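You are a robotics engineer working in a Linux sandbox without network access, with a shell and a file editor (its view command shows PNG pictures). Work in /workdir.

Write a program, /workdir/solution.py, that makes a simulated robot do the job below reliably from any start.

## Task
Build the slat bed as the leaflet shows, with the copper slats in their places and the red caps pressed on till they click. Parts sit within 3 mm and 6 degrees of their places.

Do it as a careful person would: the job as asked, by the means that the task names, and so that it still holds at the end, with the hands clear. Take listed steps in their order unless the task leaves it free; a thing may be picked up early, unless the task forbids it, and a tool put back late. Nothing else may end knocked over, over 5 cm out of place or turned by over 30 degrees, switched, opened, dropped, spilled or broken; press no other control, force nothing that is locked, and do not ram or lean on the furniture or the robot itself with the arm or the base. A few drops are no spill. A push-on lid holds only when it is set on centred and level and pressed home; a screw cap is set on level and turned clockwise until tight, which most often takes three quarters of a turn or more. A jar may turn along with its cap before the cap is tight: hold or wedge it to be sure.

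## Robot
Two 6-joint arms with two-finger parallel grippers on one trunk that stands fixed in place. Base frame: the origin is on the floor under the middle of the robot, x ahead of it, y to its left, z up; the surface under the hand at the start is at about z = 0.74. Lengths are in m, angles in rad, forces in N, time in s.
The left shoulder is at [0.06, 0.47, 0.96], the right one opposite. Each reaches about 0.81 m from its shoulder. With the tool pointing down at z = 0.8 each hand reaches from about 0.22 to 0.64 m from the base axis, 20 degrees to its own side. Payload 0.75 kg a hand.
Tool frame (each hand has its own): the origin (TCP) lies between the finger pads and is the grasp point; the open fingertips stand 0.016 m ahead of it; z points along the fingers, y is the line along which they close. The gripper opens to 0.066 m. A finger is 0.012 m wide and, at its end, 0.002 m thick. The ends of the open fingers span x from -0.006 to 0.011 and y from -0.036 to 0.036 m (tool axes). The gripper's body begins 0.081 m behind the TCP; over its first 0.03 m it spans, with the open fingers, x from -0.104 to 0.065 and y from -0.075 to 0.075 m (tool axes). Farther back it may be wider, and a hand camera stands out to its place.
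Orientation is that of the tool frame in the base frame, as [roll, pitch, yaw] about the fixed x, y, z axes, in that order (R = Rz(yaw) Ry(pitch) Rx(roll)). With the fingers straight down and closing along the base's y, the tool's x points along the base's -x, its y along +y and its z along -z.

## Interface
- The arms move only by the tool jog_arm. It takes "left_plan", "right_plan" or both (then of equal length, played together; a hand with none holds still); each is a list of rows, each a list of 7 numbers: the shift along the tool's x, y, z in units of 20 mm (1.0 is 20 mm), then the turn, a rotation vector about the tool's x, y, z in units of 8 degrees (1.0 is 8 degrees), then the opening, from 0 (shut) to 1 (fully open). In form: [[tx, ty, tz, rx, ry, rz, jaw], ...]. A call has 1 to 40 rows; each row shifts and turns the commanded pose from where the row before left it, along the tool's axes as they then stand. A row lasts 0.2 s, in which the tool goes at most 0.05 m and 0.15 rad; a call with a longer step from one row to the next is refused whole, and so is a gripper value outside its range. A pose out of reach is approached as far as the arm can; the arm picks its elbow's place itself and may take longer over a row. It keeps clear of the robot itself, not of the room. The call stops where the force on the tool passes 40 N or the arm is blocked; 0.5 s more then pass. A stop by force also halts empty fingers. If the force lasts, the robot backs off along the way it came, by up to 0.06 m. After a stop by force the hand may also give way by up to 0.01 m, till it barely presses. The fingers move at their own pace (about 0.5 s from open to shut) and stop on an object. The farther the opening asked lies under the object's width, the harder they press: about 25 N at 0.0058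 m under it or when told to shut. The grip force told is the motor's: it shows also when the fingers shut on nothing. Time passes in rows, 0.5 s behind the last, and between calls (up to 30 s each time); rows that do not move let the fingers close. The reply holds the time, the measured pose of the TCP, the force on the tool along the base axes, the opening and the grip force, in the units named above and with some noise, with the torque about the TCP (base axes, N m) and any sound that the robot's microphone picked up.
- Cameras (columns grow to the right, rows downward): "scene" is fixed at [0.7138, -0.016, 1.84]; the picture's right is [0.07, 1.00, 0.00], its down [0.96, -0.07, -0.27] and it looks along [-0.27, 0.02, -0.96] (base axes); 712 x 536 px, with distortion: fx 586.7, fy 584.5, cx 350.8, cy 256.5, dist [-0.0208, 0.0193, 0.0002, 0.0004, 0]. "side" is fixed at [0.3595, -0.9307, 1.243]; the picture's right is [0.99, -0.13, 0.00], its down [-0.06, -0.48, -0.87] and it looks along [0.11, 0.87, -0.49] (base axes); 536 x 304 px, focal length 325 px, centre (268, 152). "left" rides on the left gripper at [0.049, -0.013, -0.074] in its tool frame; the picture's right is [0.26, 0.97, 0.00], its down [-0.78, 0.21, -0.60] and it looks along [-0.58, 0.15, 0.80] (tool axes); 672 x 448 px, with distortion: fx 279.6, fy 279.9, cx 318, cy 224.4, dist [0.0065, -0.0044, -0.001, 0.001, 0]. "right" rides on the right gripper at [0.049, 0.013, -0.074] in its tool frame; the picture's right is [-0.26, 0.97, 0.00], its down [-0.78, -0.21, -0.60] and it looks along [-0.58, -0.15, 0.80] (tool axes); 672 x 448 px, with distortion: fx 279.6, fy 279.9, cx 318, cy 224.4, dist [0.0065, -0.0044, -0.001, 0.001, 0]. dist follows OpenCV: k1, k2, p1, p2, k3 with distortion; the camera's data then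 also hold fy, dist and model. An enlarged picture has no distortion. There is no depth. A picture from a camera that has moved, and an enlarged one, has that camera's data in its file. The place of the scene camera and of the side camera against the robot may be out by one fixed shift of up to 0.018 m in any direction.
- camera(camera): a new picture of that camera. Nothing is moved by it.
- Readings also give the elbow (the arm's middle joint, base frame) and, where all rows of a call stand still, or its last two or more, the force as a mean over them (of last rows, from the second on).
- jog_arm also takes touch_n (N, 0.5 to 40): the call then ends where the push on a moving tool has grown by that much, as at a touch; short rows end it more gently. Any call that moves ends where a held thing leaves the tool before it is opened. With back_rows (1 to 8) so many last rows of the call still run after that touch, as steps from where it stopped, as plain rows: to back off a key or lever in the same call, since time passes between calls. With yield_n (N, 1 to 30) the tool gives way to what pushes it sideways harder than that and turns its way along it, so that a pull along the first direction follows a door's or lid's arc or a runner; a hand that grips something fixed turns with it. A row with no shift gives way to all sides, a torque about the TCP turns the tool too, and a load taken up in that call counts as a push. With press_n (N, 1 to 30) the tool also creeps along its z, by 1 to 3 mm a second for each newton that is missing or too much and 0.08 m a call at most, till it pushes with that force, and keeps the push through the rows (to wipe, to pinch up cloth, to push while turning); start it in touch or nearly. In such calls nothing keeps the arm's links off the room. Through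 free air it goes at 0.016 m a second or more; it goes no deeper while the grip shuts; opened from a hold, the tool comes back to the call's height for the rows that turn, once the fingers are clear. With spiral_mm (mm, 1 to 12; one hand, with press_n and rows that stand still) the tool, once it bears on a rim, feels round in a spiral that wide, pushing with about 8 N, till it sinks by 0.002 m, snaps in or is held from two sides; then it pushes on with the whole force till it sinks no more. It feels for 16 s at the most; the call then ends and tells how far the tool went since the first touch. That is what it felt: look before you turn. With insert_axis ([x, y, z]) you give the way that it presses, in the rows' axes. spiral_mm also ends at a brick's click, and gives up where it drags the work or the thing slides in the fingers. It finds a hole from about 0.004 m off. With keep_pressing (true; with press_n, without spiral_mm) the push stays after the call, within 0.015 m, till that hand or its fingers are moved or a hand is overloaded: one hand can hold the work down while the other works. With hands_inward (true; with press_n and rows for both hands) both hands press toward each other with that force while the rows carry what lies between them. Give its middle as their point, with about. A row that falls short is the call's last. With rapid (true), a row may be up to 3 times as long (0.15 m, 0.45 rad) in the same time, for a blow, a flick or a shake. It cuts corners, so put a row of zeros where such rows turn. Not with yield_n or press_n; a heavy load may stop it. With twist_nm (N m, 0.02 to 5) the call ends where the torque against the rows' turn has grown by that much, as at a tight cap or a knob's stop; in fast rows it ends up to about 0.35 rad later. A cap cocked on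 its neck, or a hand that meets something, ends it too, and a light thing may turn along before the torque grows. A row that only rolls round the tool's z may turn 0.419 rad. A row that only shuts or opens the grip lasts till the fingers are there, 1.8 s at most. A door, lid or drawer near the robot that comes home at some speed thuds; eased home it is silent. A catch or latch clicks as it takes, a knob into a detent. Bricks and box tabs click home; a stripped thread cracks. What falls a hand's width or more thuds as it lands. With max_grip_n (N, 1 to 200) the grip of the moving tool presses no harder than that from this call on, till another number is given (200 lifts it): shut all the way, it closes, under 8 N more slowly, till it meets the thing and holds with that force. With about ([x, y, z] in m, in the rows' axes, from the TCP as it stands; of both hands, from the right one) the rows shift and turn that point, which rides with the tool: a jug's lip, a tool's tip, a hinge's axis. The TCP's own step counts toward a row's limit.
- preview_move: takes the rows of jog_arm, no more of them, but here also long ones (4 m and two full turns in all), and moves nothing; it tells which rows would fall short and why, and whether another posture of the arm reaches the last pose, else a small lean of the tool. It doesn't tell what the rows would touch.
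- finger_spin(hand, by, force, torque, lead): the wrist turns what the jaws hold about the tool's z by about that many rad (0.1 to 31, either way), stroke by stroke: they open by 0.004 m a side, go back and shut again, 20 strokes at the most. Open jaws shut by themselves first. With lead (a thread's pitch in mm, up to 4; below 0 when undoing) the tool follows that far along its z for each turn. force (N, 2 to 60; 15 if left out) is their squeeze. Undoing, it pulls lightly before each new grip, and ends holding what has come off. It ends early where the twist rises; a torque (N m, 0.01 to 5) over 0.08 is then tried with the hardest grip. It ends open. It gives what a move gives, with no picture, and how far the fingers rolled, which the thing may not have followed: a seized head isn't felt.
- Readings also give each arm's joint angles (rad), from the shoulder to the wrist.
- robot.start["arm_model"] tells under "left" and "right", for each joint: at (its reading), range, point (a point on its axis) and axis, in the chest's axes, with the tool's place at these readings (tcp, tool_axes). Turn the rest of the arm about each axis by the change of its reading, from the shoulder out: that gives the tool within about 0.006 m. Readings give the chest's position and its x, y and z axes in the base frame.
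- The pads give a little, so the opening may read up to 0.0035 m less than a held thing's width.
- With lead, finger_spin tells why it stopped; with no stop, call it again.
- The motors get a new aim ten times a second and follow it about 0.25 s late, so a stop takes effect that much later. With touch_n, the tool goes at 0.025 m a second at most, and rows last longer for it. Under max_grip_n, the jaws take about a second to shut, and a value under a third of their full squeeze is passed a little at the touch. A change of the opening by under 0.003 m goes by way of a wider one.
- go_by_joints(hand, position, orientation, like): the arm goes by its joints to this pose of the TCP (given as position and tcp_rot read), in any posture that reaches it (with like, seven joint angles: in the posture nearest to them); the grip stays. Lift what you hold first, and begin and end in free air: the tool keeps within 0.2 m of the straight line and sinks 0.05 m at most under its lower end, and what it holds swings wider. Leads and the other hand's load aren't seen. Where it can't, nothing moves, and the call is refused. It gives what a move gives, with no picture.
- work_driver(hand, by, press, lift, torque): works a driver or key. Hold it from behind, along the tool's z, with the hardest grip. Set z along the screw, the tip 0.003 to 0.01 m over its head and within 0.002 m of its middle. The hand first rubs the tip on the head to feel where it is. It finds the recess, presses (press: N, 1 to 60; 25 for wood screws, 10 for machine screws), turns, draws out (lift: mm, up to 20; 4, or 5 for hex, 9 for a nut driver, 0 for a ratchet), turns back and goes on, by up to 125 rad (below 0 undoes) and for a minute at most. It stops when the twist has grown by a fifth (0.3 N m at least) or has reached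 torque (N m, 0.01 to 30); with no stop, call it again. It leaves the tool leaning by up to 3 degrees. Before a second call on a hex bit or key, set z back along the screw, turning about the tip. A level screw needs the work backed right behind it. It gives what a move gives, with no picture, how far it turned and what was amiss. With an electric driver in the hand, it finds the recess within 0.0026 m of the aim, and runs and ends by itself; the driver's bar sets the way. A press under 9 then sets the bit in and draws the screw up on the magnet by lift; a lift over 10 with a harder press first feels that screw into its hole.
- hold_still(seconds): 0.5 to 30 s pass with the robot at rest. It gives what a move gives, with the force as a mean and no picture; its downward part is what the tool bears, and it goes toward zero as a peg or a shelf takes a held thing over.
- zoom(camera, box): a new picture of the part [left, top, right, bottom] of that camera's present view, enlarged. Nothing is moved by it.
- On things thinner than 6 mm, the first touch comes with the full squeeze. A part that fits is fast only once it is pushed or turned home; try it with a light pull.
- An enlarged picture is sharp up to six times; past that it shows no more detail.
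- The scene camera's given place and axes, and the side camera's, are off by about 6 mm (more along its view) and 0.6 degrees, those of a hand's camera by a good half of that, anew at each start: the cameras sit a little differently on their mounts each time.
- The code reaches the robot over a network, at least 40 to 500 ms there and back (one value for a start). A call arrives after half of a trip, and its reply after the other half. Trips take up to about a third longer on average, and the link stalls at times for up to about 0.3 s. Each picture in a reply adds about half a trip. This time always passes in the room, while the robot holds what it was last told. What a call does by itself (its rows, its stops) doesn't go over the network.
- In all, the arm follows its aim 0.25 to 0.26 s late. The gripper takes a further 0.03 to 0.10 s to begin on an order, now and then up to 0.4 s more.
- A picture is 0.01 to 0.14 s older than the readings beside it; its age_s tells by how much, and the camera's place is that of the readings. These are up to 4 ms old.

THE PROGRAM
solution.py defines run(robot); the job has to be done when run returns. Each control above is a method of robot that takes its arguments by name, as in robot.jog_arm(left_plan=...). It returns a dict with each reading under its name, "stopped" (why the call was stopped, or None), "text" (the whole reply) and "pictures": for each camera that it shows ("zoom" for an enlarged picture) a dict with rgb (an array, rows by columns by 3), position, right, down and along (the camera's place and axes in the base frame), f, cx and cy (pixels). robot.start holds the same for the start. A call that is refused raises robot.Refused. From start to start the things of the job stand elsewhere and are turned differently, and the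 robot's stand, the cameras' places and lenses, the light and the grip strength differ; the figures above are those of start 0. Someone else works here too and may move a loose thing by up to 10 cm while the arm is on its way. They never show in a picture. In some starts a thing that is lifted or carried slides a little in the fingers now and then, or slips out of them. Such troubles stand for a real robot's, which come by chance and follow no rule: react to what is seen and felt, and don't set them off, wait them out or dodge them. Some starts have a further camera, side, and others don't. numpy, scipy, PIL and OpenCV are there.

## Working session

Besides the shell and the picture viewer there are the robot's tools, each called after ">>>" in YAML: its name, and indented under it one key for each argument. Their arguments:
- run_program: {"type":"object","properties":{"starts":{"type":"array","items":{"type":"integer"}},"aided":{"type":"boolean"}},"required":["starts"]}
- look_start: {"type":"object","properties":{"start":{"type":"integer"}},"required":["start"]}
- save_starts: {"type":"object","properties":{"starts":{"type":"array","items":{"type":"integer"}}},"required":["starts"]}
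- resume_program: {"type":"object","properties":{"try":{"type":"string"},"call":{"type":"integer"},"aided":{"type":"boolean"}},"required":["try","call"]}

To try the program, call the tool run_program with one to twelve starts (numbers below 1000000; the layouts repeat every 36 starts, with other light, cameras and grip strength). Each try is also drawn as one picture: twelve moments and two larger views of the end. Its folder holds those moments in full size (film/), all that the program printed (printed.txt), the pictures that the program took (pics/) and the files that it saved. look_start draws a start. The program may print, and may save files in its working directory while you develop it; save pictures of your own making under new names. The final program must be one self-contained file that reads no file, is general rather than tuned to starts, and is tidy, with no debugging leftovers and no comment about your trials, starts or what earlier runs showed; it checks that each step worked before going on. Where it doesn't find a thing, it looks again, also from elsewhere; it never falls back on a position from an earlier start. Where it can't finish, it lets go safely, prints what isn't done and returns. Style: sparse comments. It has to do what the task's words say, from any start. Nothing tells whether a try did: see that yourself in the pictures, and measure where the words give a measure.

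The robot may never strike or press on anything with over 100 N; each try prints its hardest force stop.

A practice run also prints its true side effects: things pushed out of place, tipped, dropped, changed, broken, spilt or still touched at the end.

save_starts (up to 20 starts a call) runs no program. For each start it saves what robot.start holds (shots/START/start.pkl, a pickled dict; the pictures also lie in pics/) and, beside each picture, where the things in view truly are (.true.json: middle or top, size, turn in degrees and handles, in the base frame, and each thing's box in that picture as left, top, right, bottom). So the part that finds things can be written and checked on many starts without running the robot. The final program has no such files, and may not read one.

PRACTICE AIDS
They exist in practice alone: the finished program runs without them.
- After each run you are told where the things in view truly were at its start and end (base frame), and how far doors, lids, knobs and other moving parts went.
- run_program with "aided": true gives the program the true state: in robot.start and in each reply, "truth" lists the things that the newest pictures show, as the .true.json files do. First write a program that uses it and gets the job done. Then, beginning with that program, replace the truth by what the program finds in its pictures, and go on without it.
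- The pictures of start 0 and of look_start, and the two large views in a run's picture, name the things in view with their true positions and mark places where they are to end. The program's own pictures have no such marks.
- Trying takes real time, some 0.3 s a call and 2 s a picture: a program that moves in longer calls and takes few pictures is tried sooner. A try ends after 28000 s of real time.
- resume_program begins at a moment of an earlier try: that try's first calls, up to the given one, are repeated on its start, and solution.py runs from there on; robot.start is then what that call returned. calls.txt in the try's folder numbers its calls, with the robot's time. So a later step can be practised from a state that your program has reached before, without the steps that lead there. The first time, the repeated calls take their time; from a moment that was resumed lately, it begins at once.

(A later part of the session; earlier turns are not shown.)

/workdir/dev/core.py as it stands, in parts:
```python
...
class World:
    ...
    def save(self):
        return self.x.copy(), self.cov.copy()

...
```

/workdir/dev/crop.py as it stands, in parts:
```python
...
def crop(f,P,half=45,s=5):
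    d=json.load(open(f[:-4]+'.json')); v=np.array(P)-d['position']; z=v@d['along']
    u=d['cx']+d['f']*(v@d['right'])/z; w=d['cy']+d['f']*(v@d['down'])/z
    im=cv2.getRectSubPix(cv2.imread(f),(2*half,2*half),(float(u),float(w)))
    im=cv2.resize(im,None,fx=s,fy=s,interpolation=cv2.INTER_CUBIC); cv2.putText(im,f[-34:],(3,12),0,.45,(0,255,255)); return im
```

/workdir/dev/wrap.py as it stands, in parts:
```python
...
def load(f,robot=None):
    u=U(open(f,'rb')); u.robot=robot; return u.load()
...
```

View /workdir/runs/044_start2009/film.png

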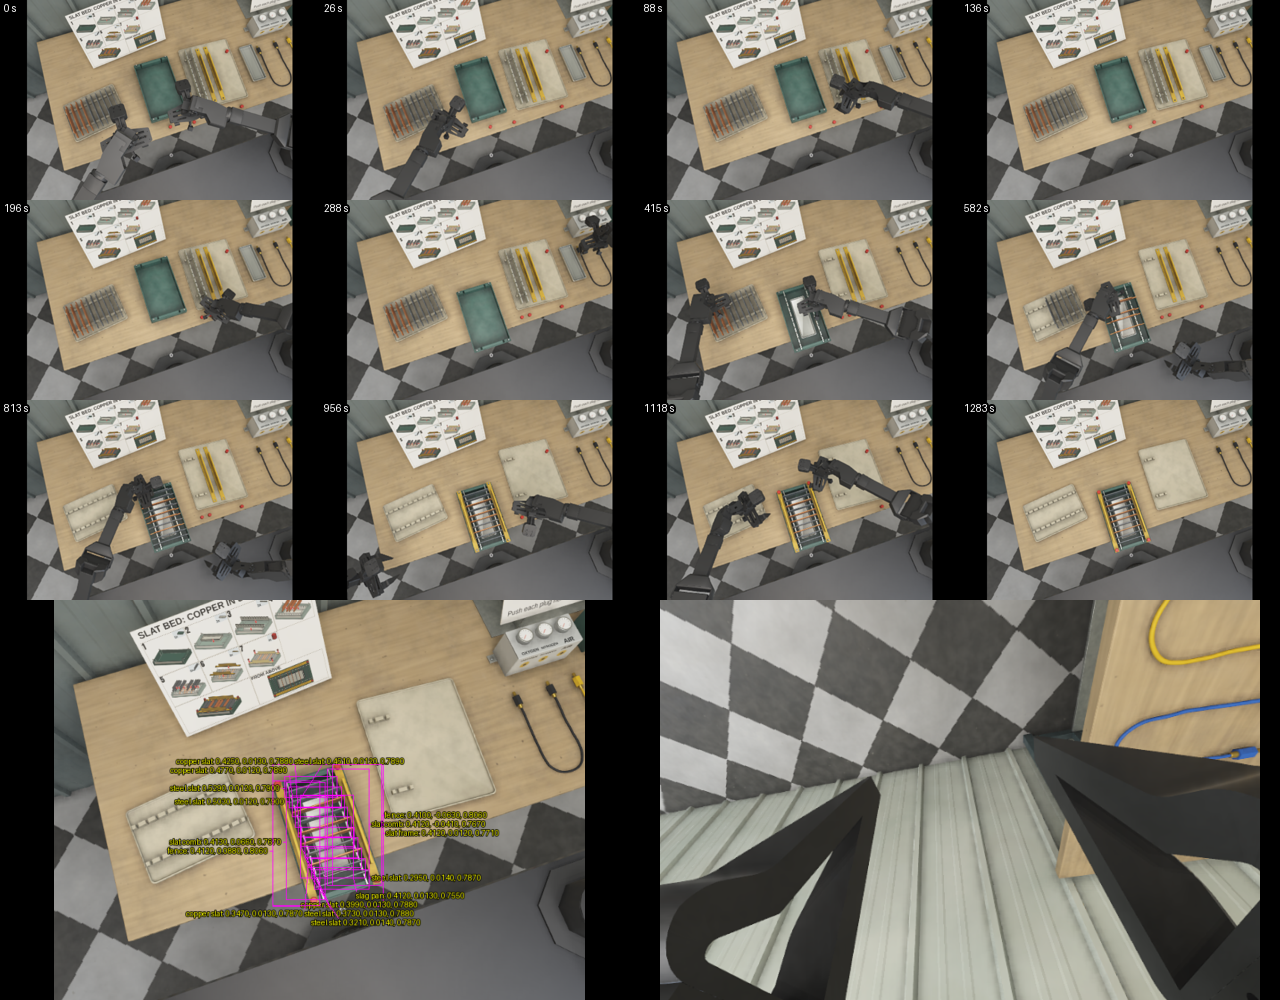

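```bash
cd /workdir; cat > dev/meas.py <<'E'
import sys, numpy as np
# per line: start; frame x y z yaw; pan; 2 combs; 10 slats; 2 fences (mm, degrees)
for line in open(sys.argv[1]):
    if not line.strip(): continue
    s,*g=line.split(';'); g=[np.array(x.split(),float) for x in g]
    f=g[0]; a=np.radians(f[3]); R=np.array([[np.cos(a),np.sin(a)],[-np.sin(a),np.cos(a)]])
    loc=[np.r_[R@(p[:2]-f[:2]),p[2]-f[2],p[3]-f[3]] for p in g[1:]]
    sg=np.sign(loc[3][0])
    want=[(0,0,-16,0)]+[(0,np.sign(l[1])*53.5,-5,0) for l in loc[1:3]]+[(sg*(117-26*i),0,17,90) for i in range(10)]+[(0,np.sign(l[1])*75.5,35,0) for l in loc[13:]]
    e=np.array(loc)-np.array(want); e[:,3]=(e[:,3]+90)%180-90
    d=np.linalg.norm(e[:,:3],axis=1)
    print(s,'pan %.1f combs %.1f slats %.1f fences %.1f  turn %.0f'%(d[0],d[1:3].max(),d[3:13].max(),d[13:].max(),abs(e[:,3]).max()),'slot1 side',sg, 'worst slat',e[3+d[3:13].argmax(),:3].round(1))
E
cat > dev/end044.txt <<'E'
2000;366 53 773 -89;366 54 757 91;419 54 768 91;311 52 768 92;368 -64 790 -179;367 -38 790 1;367 -12 790 1;366 14 790 1;366 40 790 1;364 66 790 1;365 92 790 1;363 118 790 1;364 144 790 1;363 170 790 1;442 55 808 -89;290 51 808 92
2001;408 55 773 -26;409 56 757 154;432 103 768 154;384 7 768 -26;513 3 790 64;490 15 790 64;467 27 790 64;443 37 790 64;420 49 790 -116;396 60 790 -116;373 71 790 64;350 83 790 -116;326 94 790 64;304 107 790 64;442 123 808 -26;375 -13 808 -26
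2002;441 -103 773 167;441 -103 757 -13;452 -51 768 -13;428 -155 768 -13;554 -129 790 77;529 -123 790 77;503 -118 790 77;479 -112 790 -103;453 -106 790 77;427 -100 790 77;402 -94 790 -103;377 -88 790 77;352 -82 790 -103;326 -77 790 77;458 -29 808 -13;424 -176 808 -13
2003;421 -92 773 172;421 -92 757 -7;428 -39 768 -8;414 -145 768 -8;537 -108 790 83;512 -105 790 83;486 -100 790 83;460 -97 790 -98;434 -93 790 82;408 -89 790 82;382 -87 790 83;357 -83 790 83;331 -79 790 83;305 -76 790 82;431 -16 808 -8;411 -167 808 -8
2004;422 -23 773 21;422 -23 757 21;402 28 768 21;442 -73 768 21;531 20 790 -69;507 10 790 -68;483 1 790 -69;458 -8 790 -69;434 -17 790 -69;410 -27 790 -69;386 -37 790 -69;362 -46 790 -69;337 -56 790 -69;313 -65 790 -69;394 49 808 21;450 -93 808 21
2005;375 -84 773 179;375 -82 757 -1;376 -30 768 -1;375 -138 768 -1;492 -84 790 -91;466 -84 790 -91;440 -84 790 89;414 -83 790 -91;388 -83 790 89;362 -83 790 89;336 -83 790 -91;310 -83 790 -91;284 -82 790 -91;258 -83 790 -91;375 -8 808 -1;374 -159 808 -1
2006;414 9 773 -180;414 8 757 0;414 62 768 -180;415 -45 768 0;531 9 790 90;505 8 790 90;479 9 790 90;453 9 790 90;427 8 790 -90;401 9 790 -90;375 9 790 -90;349 8 790 -90;323 8 790 -90;297 8 790 -90;415 84 808 0;414 -67 808 0
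2007;378 -41 773 -88;379 -42 757 92;432 -40 768 92;325 -43 768 92;382 -159 790 -178;381 -132 790 2;382 -106 790 2;379 -81 790 2;378 -55 790 -178;377 -29 790 2;377 -3 790 2;376 23 790 2;375 50 790 2;375 76 790 2;454 -39 808 92;303 -43 808 92
2008;462 -153 773 -89;462 -152 757 91;408 -153 768 91;516 -152 768 91;459 -36 790 1;460 -61 790 1;461 -87 790 1;462 -114 790 -179;462 -139 790 1;462 -165 790 1;462 -191 790 -179;463 -218 790 -179;464 -243 790 0;463 -270 790 -179;386 -154 808 91;538 -151 808 91
2009;412 12 771 -1;412 13 755 179;413 66 767 -1;412 -41 767 -1;529 12 790 -90;503 12 790 90;477 12 789 89;451 12 789 -91;425 13 788 -91;399 13 788 -91;373 13 788 -91;347 13 787 -91;321 14 787 -91;295 14 787 -91;412 88 806 -1;410 -63 806 -1
2010;420 -95 773 -89;419 -94 757 91;475 -94 768 91;367 -96 768 91;422 -212 790 1;422 -186 790 1;422 -160 790 -179;421 -134 790 -179;420 -108 790 -179;419 -82 790 -179;418 -56 790 1;419 -30 790 1;418 -4 790 1;417 21 790 1;497 -93 808 91;345 -96 808 91
2011;522 -249 773 -89;523 -249 757 -89;575 -248 768 91;468 -251 768 91;525 -366 790 1;523 -340 790 2;523 -314 790 1;524 -288 790 1;523 -262 790 -179;521 -236 790 -179;521 -210 790 1;521 -184 790 -179;519 -158 790 2;520 -132 790 1;598 -248 808 91;446 -251 808 91
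E
python dev/meas.py dev/end044.txt; ls runs/044_start2000/pics | tail -5; python -c "
from PIL import Image; import glob
print(Image.open(sorted(glob.glob('runs/044_start2000/film/*'))[-1]).size)"
```

```text
2000 pan 1.0 combs 1.5 slats 1.9 fences 0.9  turn 1 slot1 side 1.0 worst slat [-0.  -1.9  0. ]
2001 pan 1.4 combs 0.6 slats 1.4 fences 0.9  turn 0 slot1 side 1.0 worst slat [0.7 1.1 0. ]
2002 pan 0.0 combs 1.0 slats 1.4 fences 0.6  turn 0 slot1 side -1.0 worst slat [1.2 0.7 0. ]
2003 pan 0.0 combs 0.4 slats 1.2 fences 1.3  turn 1 slot1 side -1.0 worst slat [-0.5 -1.1  0. ]
2004 pan 0.0 combs 1.3 slats 1.3 fences 1.8  turn 1 slot1 side 1.0 worst slat [0.4 1.3 0. ]
2005 pan 2.0 combs 1.1 slats 2.0 fences 1.4  turn 0 slot1 side -1.0 worst slat [ 0. -2.  0.]
2006 pan 1.0 combs 1.1 slats 1.0 fences 1.1  turn 0 slot1 side -1.0 worst slat [0. 1. 0.]
2007 pan 1.4 combs 1.0 slats 1.7 fences 0.8  turn 0 slot1 side 1.0 worst slat [0.1 1.7 0. ]
2008 pan 1.0 combs 1.1 slats 1.2 fences 0.9  turn 1 slot1 side -1.0 worst slat [-1.  -0.7  0. ]
2009 pan 1.0 combs 1.5 slats 2.9 fences 1.4  turn 1 slot1 side 1.0 worst slat [-0.  2.  2.]
2010 pan 1.4 combs 1.5 slats 1.4 fences 1.7  turn 0 slot1 side 1.0 worst slat [ 1. -1.  0.]
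2011 pan 1.0 combs 1.2 slats 1.4 fences 0.9  turn 1 slot1 side 1.0 worst slat [-0.  -1.4  0. ]
683_left.png
684_right.json
684_right.png
685_zoom.json
685_zoom.png
(640, 400)
```

```bash
cd /workdir; cat > dev/ends.py <<'E'
import sys,glob,json,numpy as np
from PIL import Image, ImageDraw
run=sys.argv[1]; ends={l.split(';')[0]:np.array(l.split(';')[1].split(),float) for l in open(sys.argv[2]) if l.strip()}
tiles=[]
for s,f in ends.items():
    d=f'runs/{run}_start{s}'
    im=Image.open(sorted(glob.glob(d+'/film/*'))[-1]).convert('RGB'); a=np.asarray(im).astype(int)
    cam=json.load(open(sorted(glob.glob(d+'/pics/*_scene.json'))[-1]))
    v=f[:3]/1000-np.array(cam['position']); z=v@cam['along']
    u=cam['f']*(v@cam['right'])/z+cam['cx']; w=cam['f']*(v@cam['down'])/z+cam['cy']
    W,H=Image.open(sorted(glob.glob(d+'/pics/*_scene.png'))[-1]).size
    k=min(640/W,400/H); u=u*k+(640-W*k)/2; w=w*k+(400-H*k)/2
    r=0.19*cam['f']/z*k
    t=im.crop((int(u-r),int(w-r),int(u+r),int(w+r))).resize((400,400),Image.LANCZOS); ImageDraw.Draw(t).text((4,4),s,fill='white'); tiles.append(t)
M=Image.new('RGB',(1600,400*((len(tiles)+3)//4)))
for i,t in enumerate(tiles): M.paste(t,(i%4*400,i//4*400))
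M.save(f'v/ends{run}.png')
E
python dev/ends.py 044 dev/end044.txt; grep -n "snap" -B12 -A14 src/e_job.py src/d_cell.py | head -120
```

```text
src/d_cell.py-25-        return [body for arm in self.arms for body in arm.bodies(loaded=False)]
src/d_cell.py-26-
src/d_cell.py-27-    def fit_to(self, view, things):
src/d_cell.py-28-        return Fit(view, things, lambda: self.bodies() + (view.arms or self.arm_bodies()))
src/d_cell.py-29-
src/d_cell.py-30-    def act(self, control, **arguments):
src/d_cell.py-31-        try:
src/d_cell.py-32-            reply = control(**arguments)
src/d_cell.py-33-        except self.robot.Refused as refusal:
src/d_cell.py-34-            stopped = str(refusal)
src/d_cell.py-35-        else:
src/d_cell.py-36-            stopped = reply["stopped"] or "".join(re.findall(r".*out of reach.*", reply["text"]))
src/d_cell.py:37:            if self.part and re.search(r"heard:.*(snap|click)", reply["text"]):
src/d_cell.py-38-                self.part.clicked = True
src/d_cell.py-39-            for arm in self.arms:
src/d_cell.py-40-                arm.update(reply)
src/d_cell.py-41-        if stopped:
src/d_cell.py-42-            self.adrift = True
src/d_cell.py-43-            for arm in self.arms:
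src/d_cell.py-44-                arm.aim_at(arm.q)
src/d_cell.py-45-            raise Trouble(stopped)
src/d_cell.py-46-
src/d_cell.py-47-    def send(self, aims, wait=0):
src/d_cell.py-48-        """Plays aims, given for one arm or both, after so many rows that leave time for the jaws."""
src/d_cell.py-49-        rows = {arm: [[0] * 6] * wait + arm.rows(aims[arm]) for arm in aims}
src/d_cell.py-50-        count = max(map(len, rows.values())) + 2
src/d_cell.py-51-        plans = {arm.side + "_plan": [row + [arm.asked / FULL_OPENING] for row in (plan + [[0] * 6] * count)[:count]]
```

View /workdir/v/ends044.png

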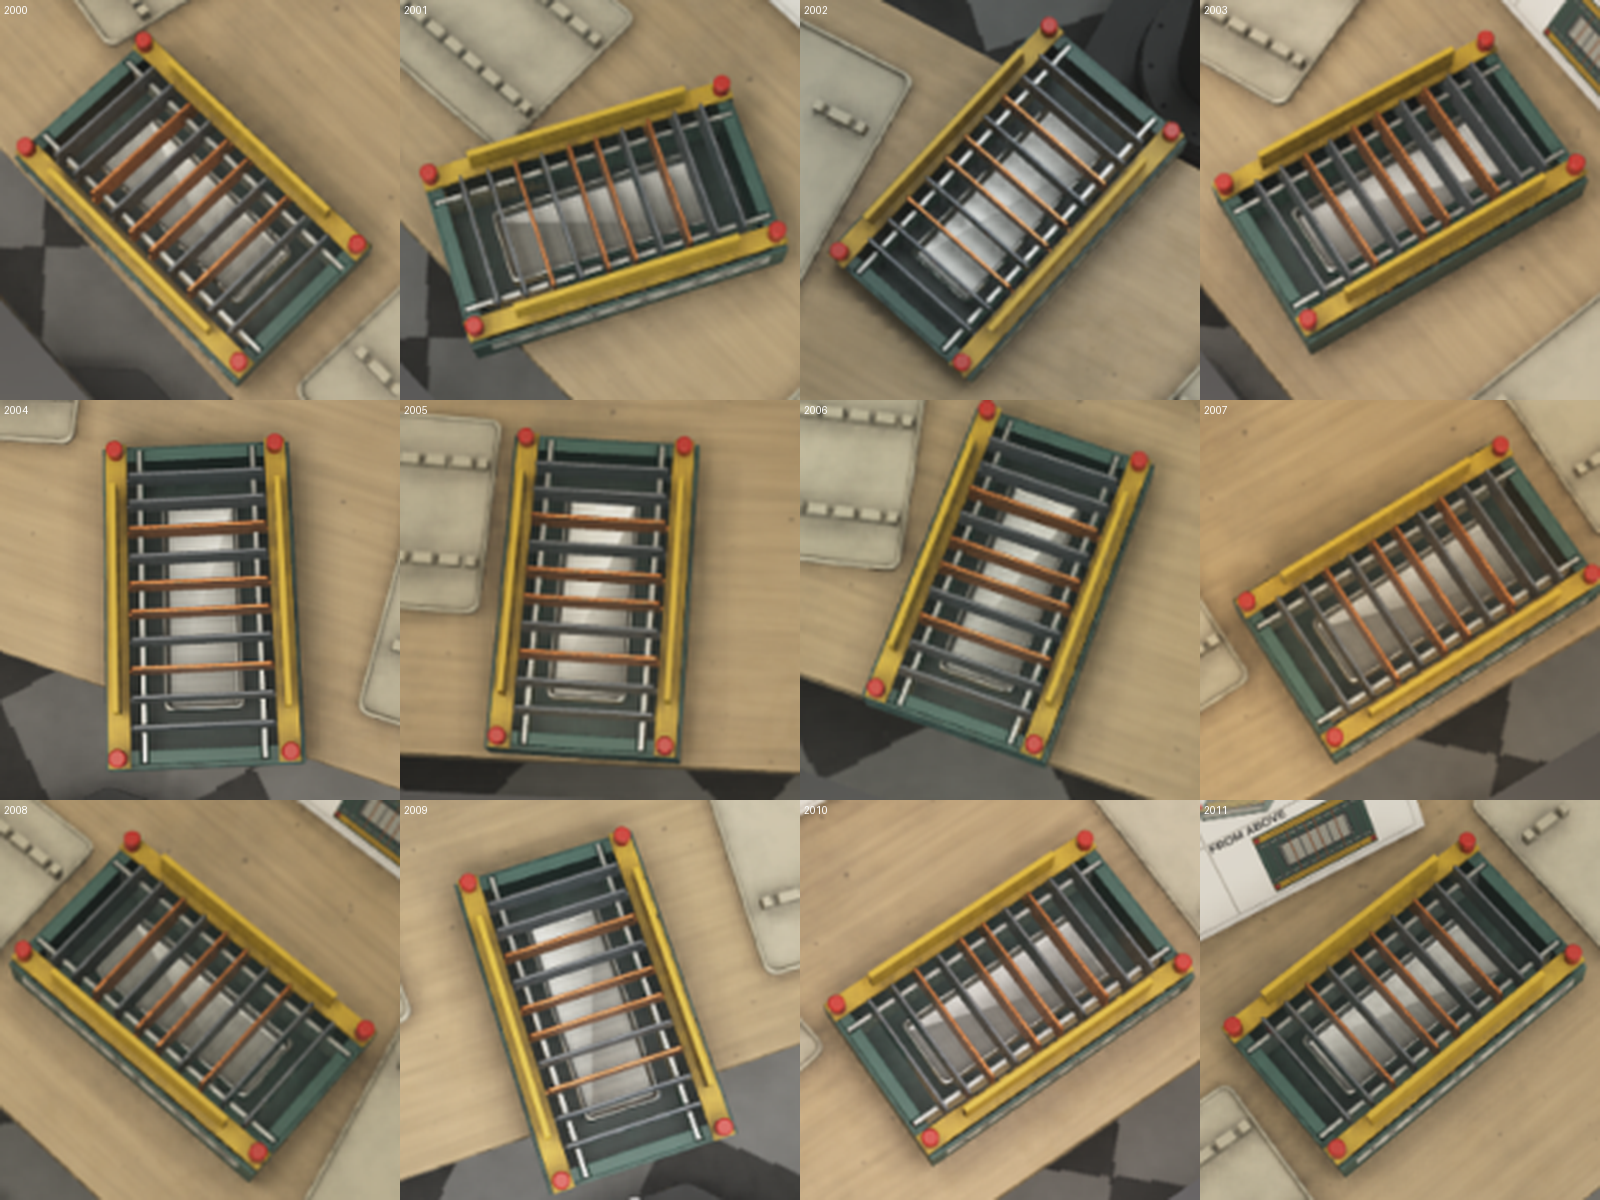

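```bash
cd /workdir; cp solution.py dev/final_044.py; sed -n 1,420p src/e_job.py
```

```text
# ---------------------------------------------------------------- the job

# seat: pose in the frame; entry: height over the seat at which the part begins to go in;
# depth: how far it is lowered from there to see whether it does
Step = namedtuple("Step", "name kind seat entry depth")
# turn: the turn of the part, among those that leave it alike, in which the hand takes it
Leg = namedtuple("Leg", "arm turn end")


def seat(x, y, z, yaw=0.0):
    return flat(x * MM, y * MM, z * MM, yaw)


def leaflet():
    steel = [slot for slot in range(1, 11) if slot not in COPPER_SLOTS]
    slat_base = COMB_BASE + NOTCH_FLOOR
    steps = [Step("pan", PAN, seat(0, 0, FLOOR), 0, 0)]
    steps += [Step("comb", COMB, seat(0, y, COMB_BASE), (BLOCK_TOP - COMB_BASE) * MM, 0.015) for y in (COMB_Y, -COMB_Y)]
    steps += [Step(name, SLAT, seat(NOTCHES[slot - 1], 0, slat_base, np.pi / 2), (COMB_TOP - NOTCH_FLOOR) * MM, 0.012)
              for name, slots in (("copper slat", COPPER_SLOTS), ("steel slat", steel)) for slot in slots]
    steps += [Step("fence", FENCE, seat(0, y, BLOCK_TOP), (PIN_TOP - BLOCK_TOP) * MM, 0.009) for y in (PIN_Y, -PIN_Y)]
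    steps += [Step("cap", CAP, seat(x, y, CAP_REST), (PIN_TOP - CAP_REST) * MM, 0.006)
              for x in (PIN_X, -PIN_X) for y in (PIN_Y, -PIN_Y)]
    return steps


ROUGH = spread((5, 5, 0.3), (0.1, 0.1, 1.5))
ROCKED = spread(1.5, (0.8, 0.5, 0.5))
IN_HOLDER = spread((1.2, 0.5, 0.3), (0.5, 0.1, 0.25))
IN_PADS = spread((1.2, 0.25, 1.2), (0.4, 1.0, 0.25))
SLIP = spread((1.5, 0.05, 1.5), (0.1, 1.5, 0.05))
SETTLE = spread(1.5, (1.5, 0.7, 0.7))
TUMBLED = spread((5, 2, 2), (5, 1.5, 1.5))
EASY = 2.5                      # cost of a route that is neither steep nor far stretched


class Job(Cell):
    def __init__(self, robot):
        super().__init__(robot)
        self.todo = leaflet()
        self.frame = self.tray = self.rack = None
        self.edge = None
        self.tried = Counter()      # the grips used so far in the present step

    # ------------------------------------------------------------ finding things

    def add(self, name, shape, T, sigma, kind=None, parent=None):
        self.things.append(Thing(name, shape, Node(self.world, T, sigma, parent), kind))
        return self.things[-1]

    def parts(self, name):
        return [t for t in self.things if t.name.endswith(name)]

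    def under(self, T):
        """The frame or trays over whose ground a pose lies."""
        return [t for t in self.things if t.kind is None and (abs((inv(t.T) @ T)[:2, 3]) < t.shape.high[:2]).all()]

    def grounded(self, T):
        """The pose set down on the floor of a tray or on the table."""
        on_tray = any(t is not self.frame for t in self.under(T))
        return flat(T[0, 3], T[1, 3], TABLE + TRAY_FLOOR * MM * on_tray, yaw_of(T))

    def contents(self, holder):
        return [t for t in self.things if t.node.parent is holder.node]

    def places(self, thing, view):
        """Where an overview shows what may be the thing, on the table or a tray."""
        twins = [t for t in self.parts(thing.name) if t is not thing and t.T[2, 3] > TABLE - 0.01]
        old, eye = thing.T, view.node.T[:3, 3]
        for T in sorted(candidates(view, thing.name), key=lambda T: np.linalg.norm(T[:2, 3] - old[:2, 3]) > 0.15):
            ray = (raised(T, 0.012)[:3, 3] - eye) / (T[2, 3] + 0.012 - eye[2])
            if any(distance_to(*t.body, (eye + ray * (t.T[2, 3] + 0.01 - eye[2]))[None], 0.02) < 0.01 for t in twins):
                continue
            if thing.kind:
                T = self.grounded(T @ flat(0, 0, 0, yaw_of(self.tray.T) * (thing.kind is CAP)))
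                body = [(thing.shape, raised(T, 0.002))]
                if not self.edge - 0.04 < T[0, 3] < self.bounds[0][1][0, 3] + 0.12 \
                        or gap(body, [self.bounds[0], self.rack.body]) <= 0 \
                        or gap(body, [self.tray.body, self.frame.body], 0.3) >= 0.3:
                    continue
            elif any(t is not thing for t in self.under(T)):
                continue
            ahead = (self.frame.T[:3, 3] - T[:3, 3]) @ T[:3, 1] if thing is self.tray else old[:3, 0] @ T[:3, 0]
            yield T if ahead >= 0 else T @ flat(0, 0, 0, np.pi)

    def locate(self, thing, view, arm):
        """Tries the places where a thing has been and those an overview suggests, each with an enlarged picture."""
        old, parent = thing.node.local, thing.node.parent
        for T, holder in thing.homes + [(T, None) for T in self.places(thing, view)]:
            thing.node.reset(T, 2 * SETTLE if holder else ROUGH * (1, 1, 1, 1, 1, thing.kind is not CAP), holder)
            if holder is None:
                self.follow(thing, arm.camera if arm else self.scene)
            context = self.contents(thing) + [t for t in self.things if t.node is holder]
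            close_up = self.shoot(arm, self.around(thing, 0.03))
            leeway = [] if thing.kind else [(thing.node, 3 * ROUGH)]
            if self.match(close_up, [thing] + context, leeway, 0.48 if thing.kind is PAN else 0.58) \
                    or thing.kind is CAP and holder is None and self.identify(thing, [close_up], T, []):
                return True
        thing.node.reset(old, ROUGH, parent)
        return False

    def follow(self, thing, camera):
        """A place read off a picture shares that camera's error."""
        eye, at, S = camera.T[:3, 3], thing.T[:3, 3], camera.sensitivity()
        shift = S[:3] + np.cross(S[3:].T, at).T
        shift -= np.outer((at - eye) / (at - eye)[2], shift[2])
        shift -= np.outer(np.cross((0, 0, 1), at), S[5])
        G = np.eye(len(self.world.x))
        G[thing.node.slots] += np.linalg.solve(thing.node.axes(), np.vstack([shift, np.zeros((2, len(G))), S[5]]))
        self.world.cov = G @ self.world.cov @ G.T

    def overviews(self):
        """Pictures of the table: by the scene camera, then from above by each free hand."""
        for _ in range(2):
            self.park()
            yield self.shoot(), None
        for side, arm in itertools.product((0.4, 0.15, 0.6, -0.05), self.arms[::-1]):
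            target = np.array([self.edge + 0.28, side * arm.outward, TABLE])
            options = [q for q in arm.viewpoints(target, (0.42, 0.35), (70, 55), (0, -30, 30))
                       if gap(arm.bodies(q), self.bounds) > 0.015]
            if options and not arm.held:
                self.travel(arm, options[0], opening=FULL_OPENING)
                yield self.shoot(arm), arm

    def find(self, *missing):
        for view, arm in self.overviews():
            missing = [thing for thing in missing if not self.locate(thing, view, arm)]
            if not missing:
                return
        raise Trouble(f"cannot find the {missing[0].name}")

    def survey(self):
        away = flat(0, 0, 0)
        for arm in self.arms:
            self.jump(arm, arm.rest)
            self.choose_rest(arm)
        self.adrift = False
        self.park()
        self.edge = Chart(self.shoot(), 0).table_edge()
        self.frame = self.add("frame", FRAME, away, ROUGH)
        self.tray = self.add("tray", TRAY, away, ROUGH)
        self.rack = self.add("rack", RACK, away, ROUGH)
        for y in TRAY_COMBS:
            self.add("comb", COMB.shape, seat(0, y, HOLDER_FLOOR), IN_HOLDER, COMB, self.tray.node)
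        for y in NOTCHES:
            self.add("slat", SLAT.shape, seat(0, y, HOLDER_FLOOR), IN_HOLDER, SLAT, self.rack.node)
        self.find(self.frame, self.tray, self.rack)
        self.bounds = [self.backdrop(self.frame.T[1, 3] - 0.34)]
        self.tell_slats()
        self.find(*(self.add(kind.name, kind.shape, away, ROUGH, kind) for kind in (PAN, FENCE, FENCE)))
        self.close_bounds()

    def backdrop(self, y):
        return BACKDROP, flat(max(t.box()[:, 0].max() for t in self.things) + 0.04, y, TABLE)

    def close_bounds(self):
        """The first bound covers the leaflet behind the frame; beside it, parts may stand farther back."""
        sides = np.concatenate([thing.box()[:, 1] for thing in self.things])
        self.bounds[1:] = [self.backdrop(self.bounds[0][1][1, 3] - BACKDROP.high[1])]
        self.bounds += [(KERB, flat(0, y, TABLE)) for y in (sides.min() - 0.22, sides.max() + 0.22)]

    def find_caps(self):
        self.park()
        self.edge = Chart(self.shoot(), 0).table_edge()
        self.things = [t for t in self.things if t.kind is not CAP]
        self.find(*(self.add("cap", CAP.shape, flat(0, 0, 0), ROUGH, CAP) for _ in range(4)))
        self.close_bounds()

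    def tell_slats(self):
        view = self.shoot(focus=self.around(self.rack))
        top = np.linspace((-0.055, 0, 0.034), (0.055, 0, 0.034), 40)

        def redness(slat):
            colour = view.colour(carry(slat.T, top))
            return np.median(colour[:, 0] - colour[:, 2])

        for rank, slat in enumerate(sorted(self.parts("slat"), key=redness, reverse=True)):
            slat.name = "copper slat" if rank < len(COPPER_SLOTS) else "steel slat"

    def calibrate(self, arm):
        """Looks at known things from the postures in which the arm is least known."""
        supply = min((self.tray, self.rack), key=lambda t: np.linalg.norm(t.T[:3, 3] - arm.shoulder))
        middle = (self.frame.T[:3, 3] + supply.T[:3, 3]) / 2
        options = []
        for distances in ((0.24, 0.33), (0.42,), (0.5,), (0.6,)):
            if len(options) < 15:
                options += [(q, target) for target in (self.frame.T[:3, 3], middle)
                            for q in arm.viewpoints(target + (0, 0, 0.03), distances, (35, 55, 80), range(-60, 61, 30))
                            if gap(arm.bodies(q), self.bounds) > 0.015]

        def ignorance(option):
            now, arm.joints.q = arm.q, option[0]
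            value = doubt(arm.tool, self.frame.node, carry(arm.T, [(0.15, 0, 0), (0, 0.15, 0), (-0.15, 0, 0)]))
            arm.joints.q = now
            return value

        prior, shots = self.world.save(), []
        things = [self.frame, supply] + self.contents(supply) + self.parts("fence")
        for _ in range(min(6, len(options))):
            first = min(options, key=lambda o: strain(o[0]) + abs(o[0][3:]).max() / 3 + (o[1] is middle))
            q, _ = choice = max(options, key=ignorance) if shots else first
            options = [o for o in options if o is not choice]
            self.travel(arm, q)
            shots.append((arm.q, self.shoot(arm)))
            self.match(shots[-1][1], things if shots[1:] else things[:1])

        # A wrong first fit misleads all later ones, so each picture gets its turn to be the first.
        results = [self.replay(arm, prior, shots[i:] + shots[:i], things) for i in range(len(shots))]
        rating, best = max(results, key=lambda r: r[0], default=(0, prior))
        self.world.restore(best if rating > 0.55 else prior)
        arm.tool.fade(0, FLEX)
        if rating <= 0.55:
            raise Trouble(f"the {arm.side} camera does not make out the frame")

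    def replay(self, arm, prior, shots, things):
        """How well pictures taken in earlier postures fit in this order, and the estimate they give."""
        now, ratings = arm.q, []
        self.world.restore(prior)
        for arm.joints.q, view in shots:
            arm.tool.fade(0, FLEX)
            view.node.reset(pose(), JITTER, arm.camera)
            fit = self.fit_to(view, things if ratings else things[:1])
            ratings.append(self.rating(fit) - 0.002 * fit.z @ fit.z)
            if ratings[-1] > 0.5:
                fit.accept()
        arm.joints.q = now
        return np.mean(ratings), self.world.save()

    # ------------------------------------------------------------ planning

    def has_room(self, hold, opening, obstacles, room=1.5 * MM):
        hand = gripper(raised(hold.tool, hold.grip.spot.push / 2 * MM), opening)
        return lowest(hand) > TABLE + 1.5 * MM and gap(hand[1:], obstacles, 0.008) >= 0.008 \
            and gap(hand[:1], obstacles, 0.002) >= room

    def route(self, part, goal, start=None, limit=np.inf):
        """The legs that take a part to a pose: one, or two with a handover. No goal: just a handover."""
        kind, obstacles = part.kind, self.bodies(part) + self.bounds
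        holder = next((arm for arm in self.arms if arm.held is part and start is None), None)
        starts, ends, verdicts = {}, {}, {}
        for arm in self.arms:
            choice = grips(kind)
            if arm is holder:
                choice = [Grip(inv(part.T) @ arm.T, arm.grip.spot)]
                starts[arm] = [Hold(0, choice[0], part.T, arm.T, arm.q)]
                verdicts[id(starts[arm][0])] = True
            else:
                starts[arm] = [] if holder else holds(arm, kind, righted(part.T) if start is None else start, choice)
            choice = [grip for grip in choice if grip.proper or goal is not None and goal[2, 2] < 0.5]
            if goal is None:
                ends[arm] = [Hold(grip.cost, grip, None, None, arm.rest) for grip in choice]
            else:
                ends[arm] = holds(arm, kind, goal, choice)

        def free(hold, opening):
            if id(hold) not in verdicts:
                verdicts[id(hold)] = hold.tool is None or self.has_room(hold, opening, obstacles)
            return verdicts[id(hold)]

        options = [(a.cost + b.cost + 0.08 * abs(a.q - b.q).max(), arm, a, arm, b) for arm in self.arms
                   for a in starts[arm] for b in ends[arm] if a.grip is b.grip and goal is not None]
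        if kind is not CAP:
            options += [(a.cost + b.cost + 2.5, arm, a, self.other(arm), b)
                        for arm in self.arms for a in starts[arm] for b in ends[self.other(arm)]]
        tries, shunned = itertools.count(), Counter({key: count - 1 for key, count in self.tried.items()})
        options.sort(key=lambda o: o[0] + shunned[o[1], o[2].grip] + shunned[o[3], o[4].grip])
        for cost, giver, first, taker, last in options:
            if cost > limit or not (free(first, first.grip.wide) and free(last, last.grip.width + kind.slack * MM)):
                continue
            taken = inv(part.T) @ first.at
            if giver is taker:
                return [Leg(giver, taken, last)]
            for turn in (0, 1):
                if grips_agree(first.grip, last.grip, turn) and next(tries) < 60:
                    if meeting := self.meeting(giver, first, taker, last, turn):
                        return [Leg(giver, taken, meeting), Leg(taker, flat(0, 0, 0, np.pi * turn), last)]
        return None

    def meeting(self, giver, first, taker, last, turn):
        """How the giver holds a part out so that the taker can reach its grip."""
        options, tilt = [], pose(R=rot_x(-first.grip.spot.roll / 2))
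        for x, y, yaw in itertools.product((0.32, 0.39), (-0.08, 0, 0.08), np.radians(range(0, 360, 30))):
            pair = []
            for arm, hold, k in ((giver, first, 0), (taker, last, turn)):
                at = flat(x, y, CRUISE + 0.01, yaw) @ tilt @ flat(0, 0, 0, np.pi * k)
                tool = at @ hold.grip.T
                q = arm.solve(tool, 0.08)
                if q is None or arm.solve(backed(tool, 0.09), 0.02) is None:
                    break
                pair.append(Hold(strain(q) + 0.1 * abs(q - hold.q).max(), hold.grip, at, tool, q))
            else:
                options.append(pair)
        for a, b in sorted(options, key=lambda pair: pair[0].cost + pair[1].cost)[:6]:
            apart = gap(giver.bodies(a.q, a.grip.wide, False), taker.bodies(b.q, 0.03, False), 0.015)
            if a.cost + b.cost < 2 and apart >= 0.015:
                return a
        return None

    def free_spots(self, keep_clear=()):
        """Places on the table or the trays where a cap can stand with room for the fingers."""
        ring = np.array(circle(0, 0, 0.003, 0.028, 12) + circle(0, 0, 0.003, 0.014, 6) + [(0, 0, 0.003)])
        outer = np.array(circle(0, 0, 0.03, 0.04, 16))
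        span = np.vstack([self.tray.box(), self.rack.box()])
        bodies = self.bodies() + self.bounds + list(keep_clear)
        for x in np.arange(self.edge + 0.03, span[:, 0].max(), 0.02):
            for y in np.arange(span[:, 1].min(), span[:, 1].max(), 0.02):
                T = self.grounded(flat(x, y, TABLE))
                points = carry(T, np.vstack([ring, outer]))
                if all(distance_to(*body, points, 0.002) >= 0.002 for body in bodies):
                    yield T

    # ------------------------------------------------------------ taking and putting

    def neighbours(self, part):
        holder = next((t for t in self.things if t.node is part.node.parent), None)
        if holder is None:
            return []
        near = [t for t in self.contents(holder) if t is not part and gap([t.body], [part.body], 0.04) < 0.04]
        return [holder] + near

    def poise(self, arm, thing, grip):
        """Looks at a thing from above the grip."""
        self.travel(arm, arm.need(arm.lookout(thing.T @ grip)), opening=FULL_OPENING)
        giver = self.other(arm)
        if giver.held is thing:
            node, sigma = giver.pads, SLIP
        else:
            upright = abs(thing.T[2, :3])
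            shift = (1, 0.5, 0.2) if thing.node.parent else 1.5 - 1.3 * upright
            node, sigma = thing.node, spread(shift, 0.1 + 0.2 * upright)
        node.loosen(sigma)
        if not self.match(self.shoot(arm), [thing] + self.neighbours(thing), [(node, 4 * sigma)]):
            raise Trouble(f"the {thing.name} is not where it was")

    def grasp(self, arm, thing, turn, grip):
        tool, spot, up = thing.T @ turn @ grip.T, grip.spot, rot_x(grip.spot.roll)[:, 2]
        depth = ((thing.shape.box @ up).max() - spot.tip * MM + 0.005) / -(grip.T[:3, 2] @ up)
        self.move(arm, arm.line(backed(tool, depth), raised(tool, -spot.push * MM)), grip.wide)
        if max(arm.miss(tool, [PAD])) > 5 * MM:
            raise Trouble(f"the fingers do not get down to the {thing.name}")
        self.move(arm, [], 0)
        if not max(0.8 * MM, grip.width - 3.5 * MM) < arm.opening < grip.width + 2.5 * MM:
            raise Trouble(f"the fingers missed the {thing.name}")

    def take(self, arm, part, turn, grip):
        giver = self.other(arm)
        self.poise(arm, part, turn @ grip.T)
        if giver.held is not part:
            part.homes = [(part.node.local, part.node.parent)]
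        self.grasp(arm, part, turn, grip)
        slide = untwist(inv(part.T @ turn @ grip.T) @ arm.T) * (1, 0, 1, 0, 1, 0)
        arm.pads.reset(pose(PAD), IN_PADS if grip.proper else 2 * IN_PADS, arm.tool)
        part.node.reset(inv(grip.T @ twist(slide) @ pose(PAD)), spread(0, 0), arm.pads)
        arm.held, arm.grip, part.clicked = part, grip, False
        if giver.held is part:
            giver.held = None
            self.move(giver, [], giver.grip.wide)
            self.move(giver, giver.line(backed(giver.T, 0.08)))

    def fetch(self, part, legs):
        """Takes a part and hands it on if need be. Returns the hand that then has it."""
        self.part = part
        self.tried.update((leg.arm, leg.end.grip) for leg in legs)
        for arm, turn, end in legs:
            if arm.held is not part:
                self.take(arm, part, turn, end.grip)
            if arm is not legs[-1].arm:
                self.travel(arm, end.q)
        return arm

    def release(self, arm, holder=None):
        part, arm.held = arm.held, None
        part.node.reset(part.T if holder is None else inv(holder.T) @ part.T, SETTLE, holder)
        self.move(arm, [], arm.grip.width + part.kind.slack * MM)

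    def watch(self, watcher, part, normal, elevations=(18, 28, 40)):
        """Posts a free hand where its camera has a good view of one side of a part."""
        worker = self.other(watcher)
        busy, marks = worker.bodies(), carry(part.T, part.shape.skin[::max(1, len(part.shape.skin) // 40)])
        target, solid = marks.mean(0), worker.bodies(loaded=False) + self.bodies(part)

        def merit(q):
            own = watcher.bodies(q, FULL_OPENING)
            camera = own[0][1] @ watcher.camera.local
            local, sight = carry(inv(camera), marks), target - camera[:3, 3]
            in_view = (abs(local[:, :2]) < local[:, 2:] * (1.0, 0.7)).all(1)
            seen = in_view & ~hidden(camera[:3, 3], marks, solid + own[:1])
            distance = np.linalg.norm(sight)
            return seen.mean() * (0.3 + abs(sight @ normal) / distance) / np.sqrt(distance)

        options = watcher.viewpoints(target, (0.27, 0.35, 0.45), elevations, (-75, -50, -25, 0, 25, 50))
        ranked = sorted([(merit(q) - 0.3 * strain(q), q) for q in options] + [(1.35 * merit(watcher.q), None)],
                        key=lambda o: -o[0])
        for _, q in ranked:
            if q is None:
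                return self.move(watcher, [], FULL_OPENING) if watcher.asked < FULL_OPENING else None
            if gap(watcher.bodies(q, FULL_OPENING), busy + self.bounds, 0.04) >= 0.04 \
                    and not self.crowded(watcher, watcher.swing(watcher.q, q)):
                return self.travel(watcher, q, opening=FULL_OPENING)

    def inspect(self, arm, part):
        """Measures a part against the frame, with as many cameras as it takes."""
        context = [self.frame] + [t for t in self.contents(self.frame) if t.kind in (COMB, FENCE) and t is not part]
        focus, seen = self.around(part, 0.045 if part.kind is CAP else 0.025), 0
        node, sigma = (arm.pads, SLIP) if arm.held else (part.node, SETTLE)
        node.loosen(sigma)
        for camera, box in ((self.other(arm), focus), (arm, None), (None, focus)):
            seen += self.match(self.shoot(camera, box), [part] + context, [(node, 2.5 * sigma), (node, 6 * sigma)])
            if seen > 1 and doubt(part.node, self.frame.node, part.box()) < 0.45 * MM:
                break
        if not seen:
            raise Trouble(f"lost sight of the {part.name}")

    def offsets(self, part, goal):
        """How far the lower corners of a part lie from a pose in the frame: along, across and over it."""
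        ends = part.shape.box[::2] * (part.kind is not CAP, part.kind is PAN, 0)
        return carry(inv(goal) @ inv(self.frame.T) @ part.T, ends) - ends
```

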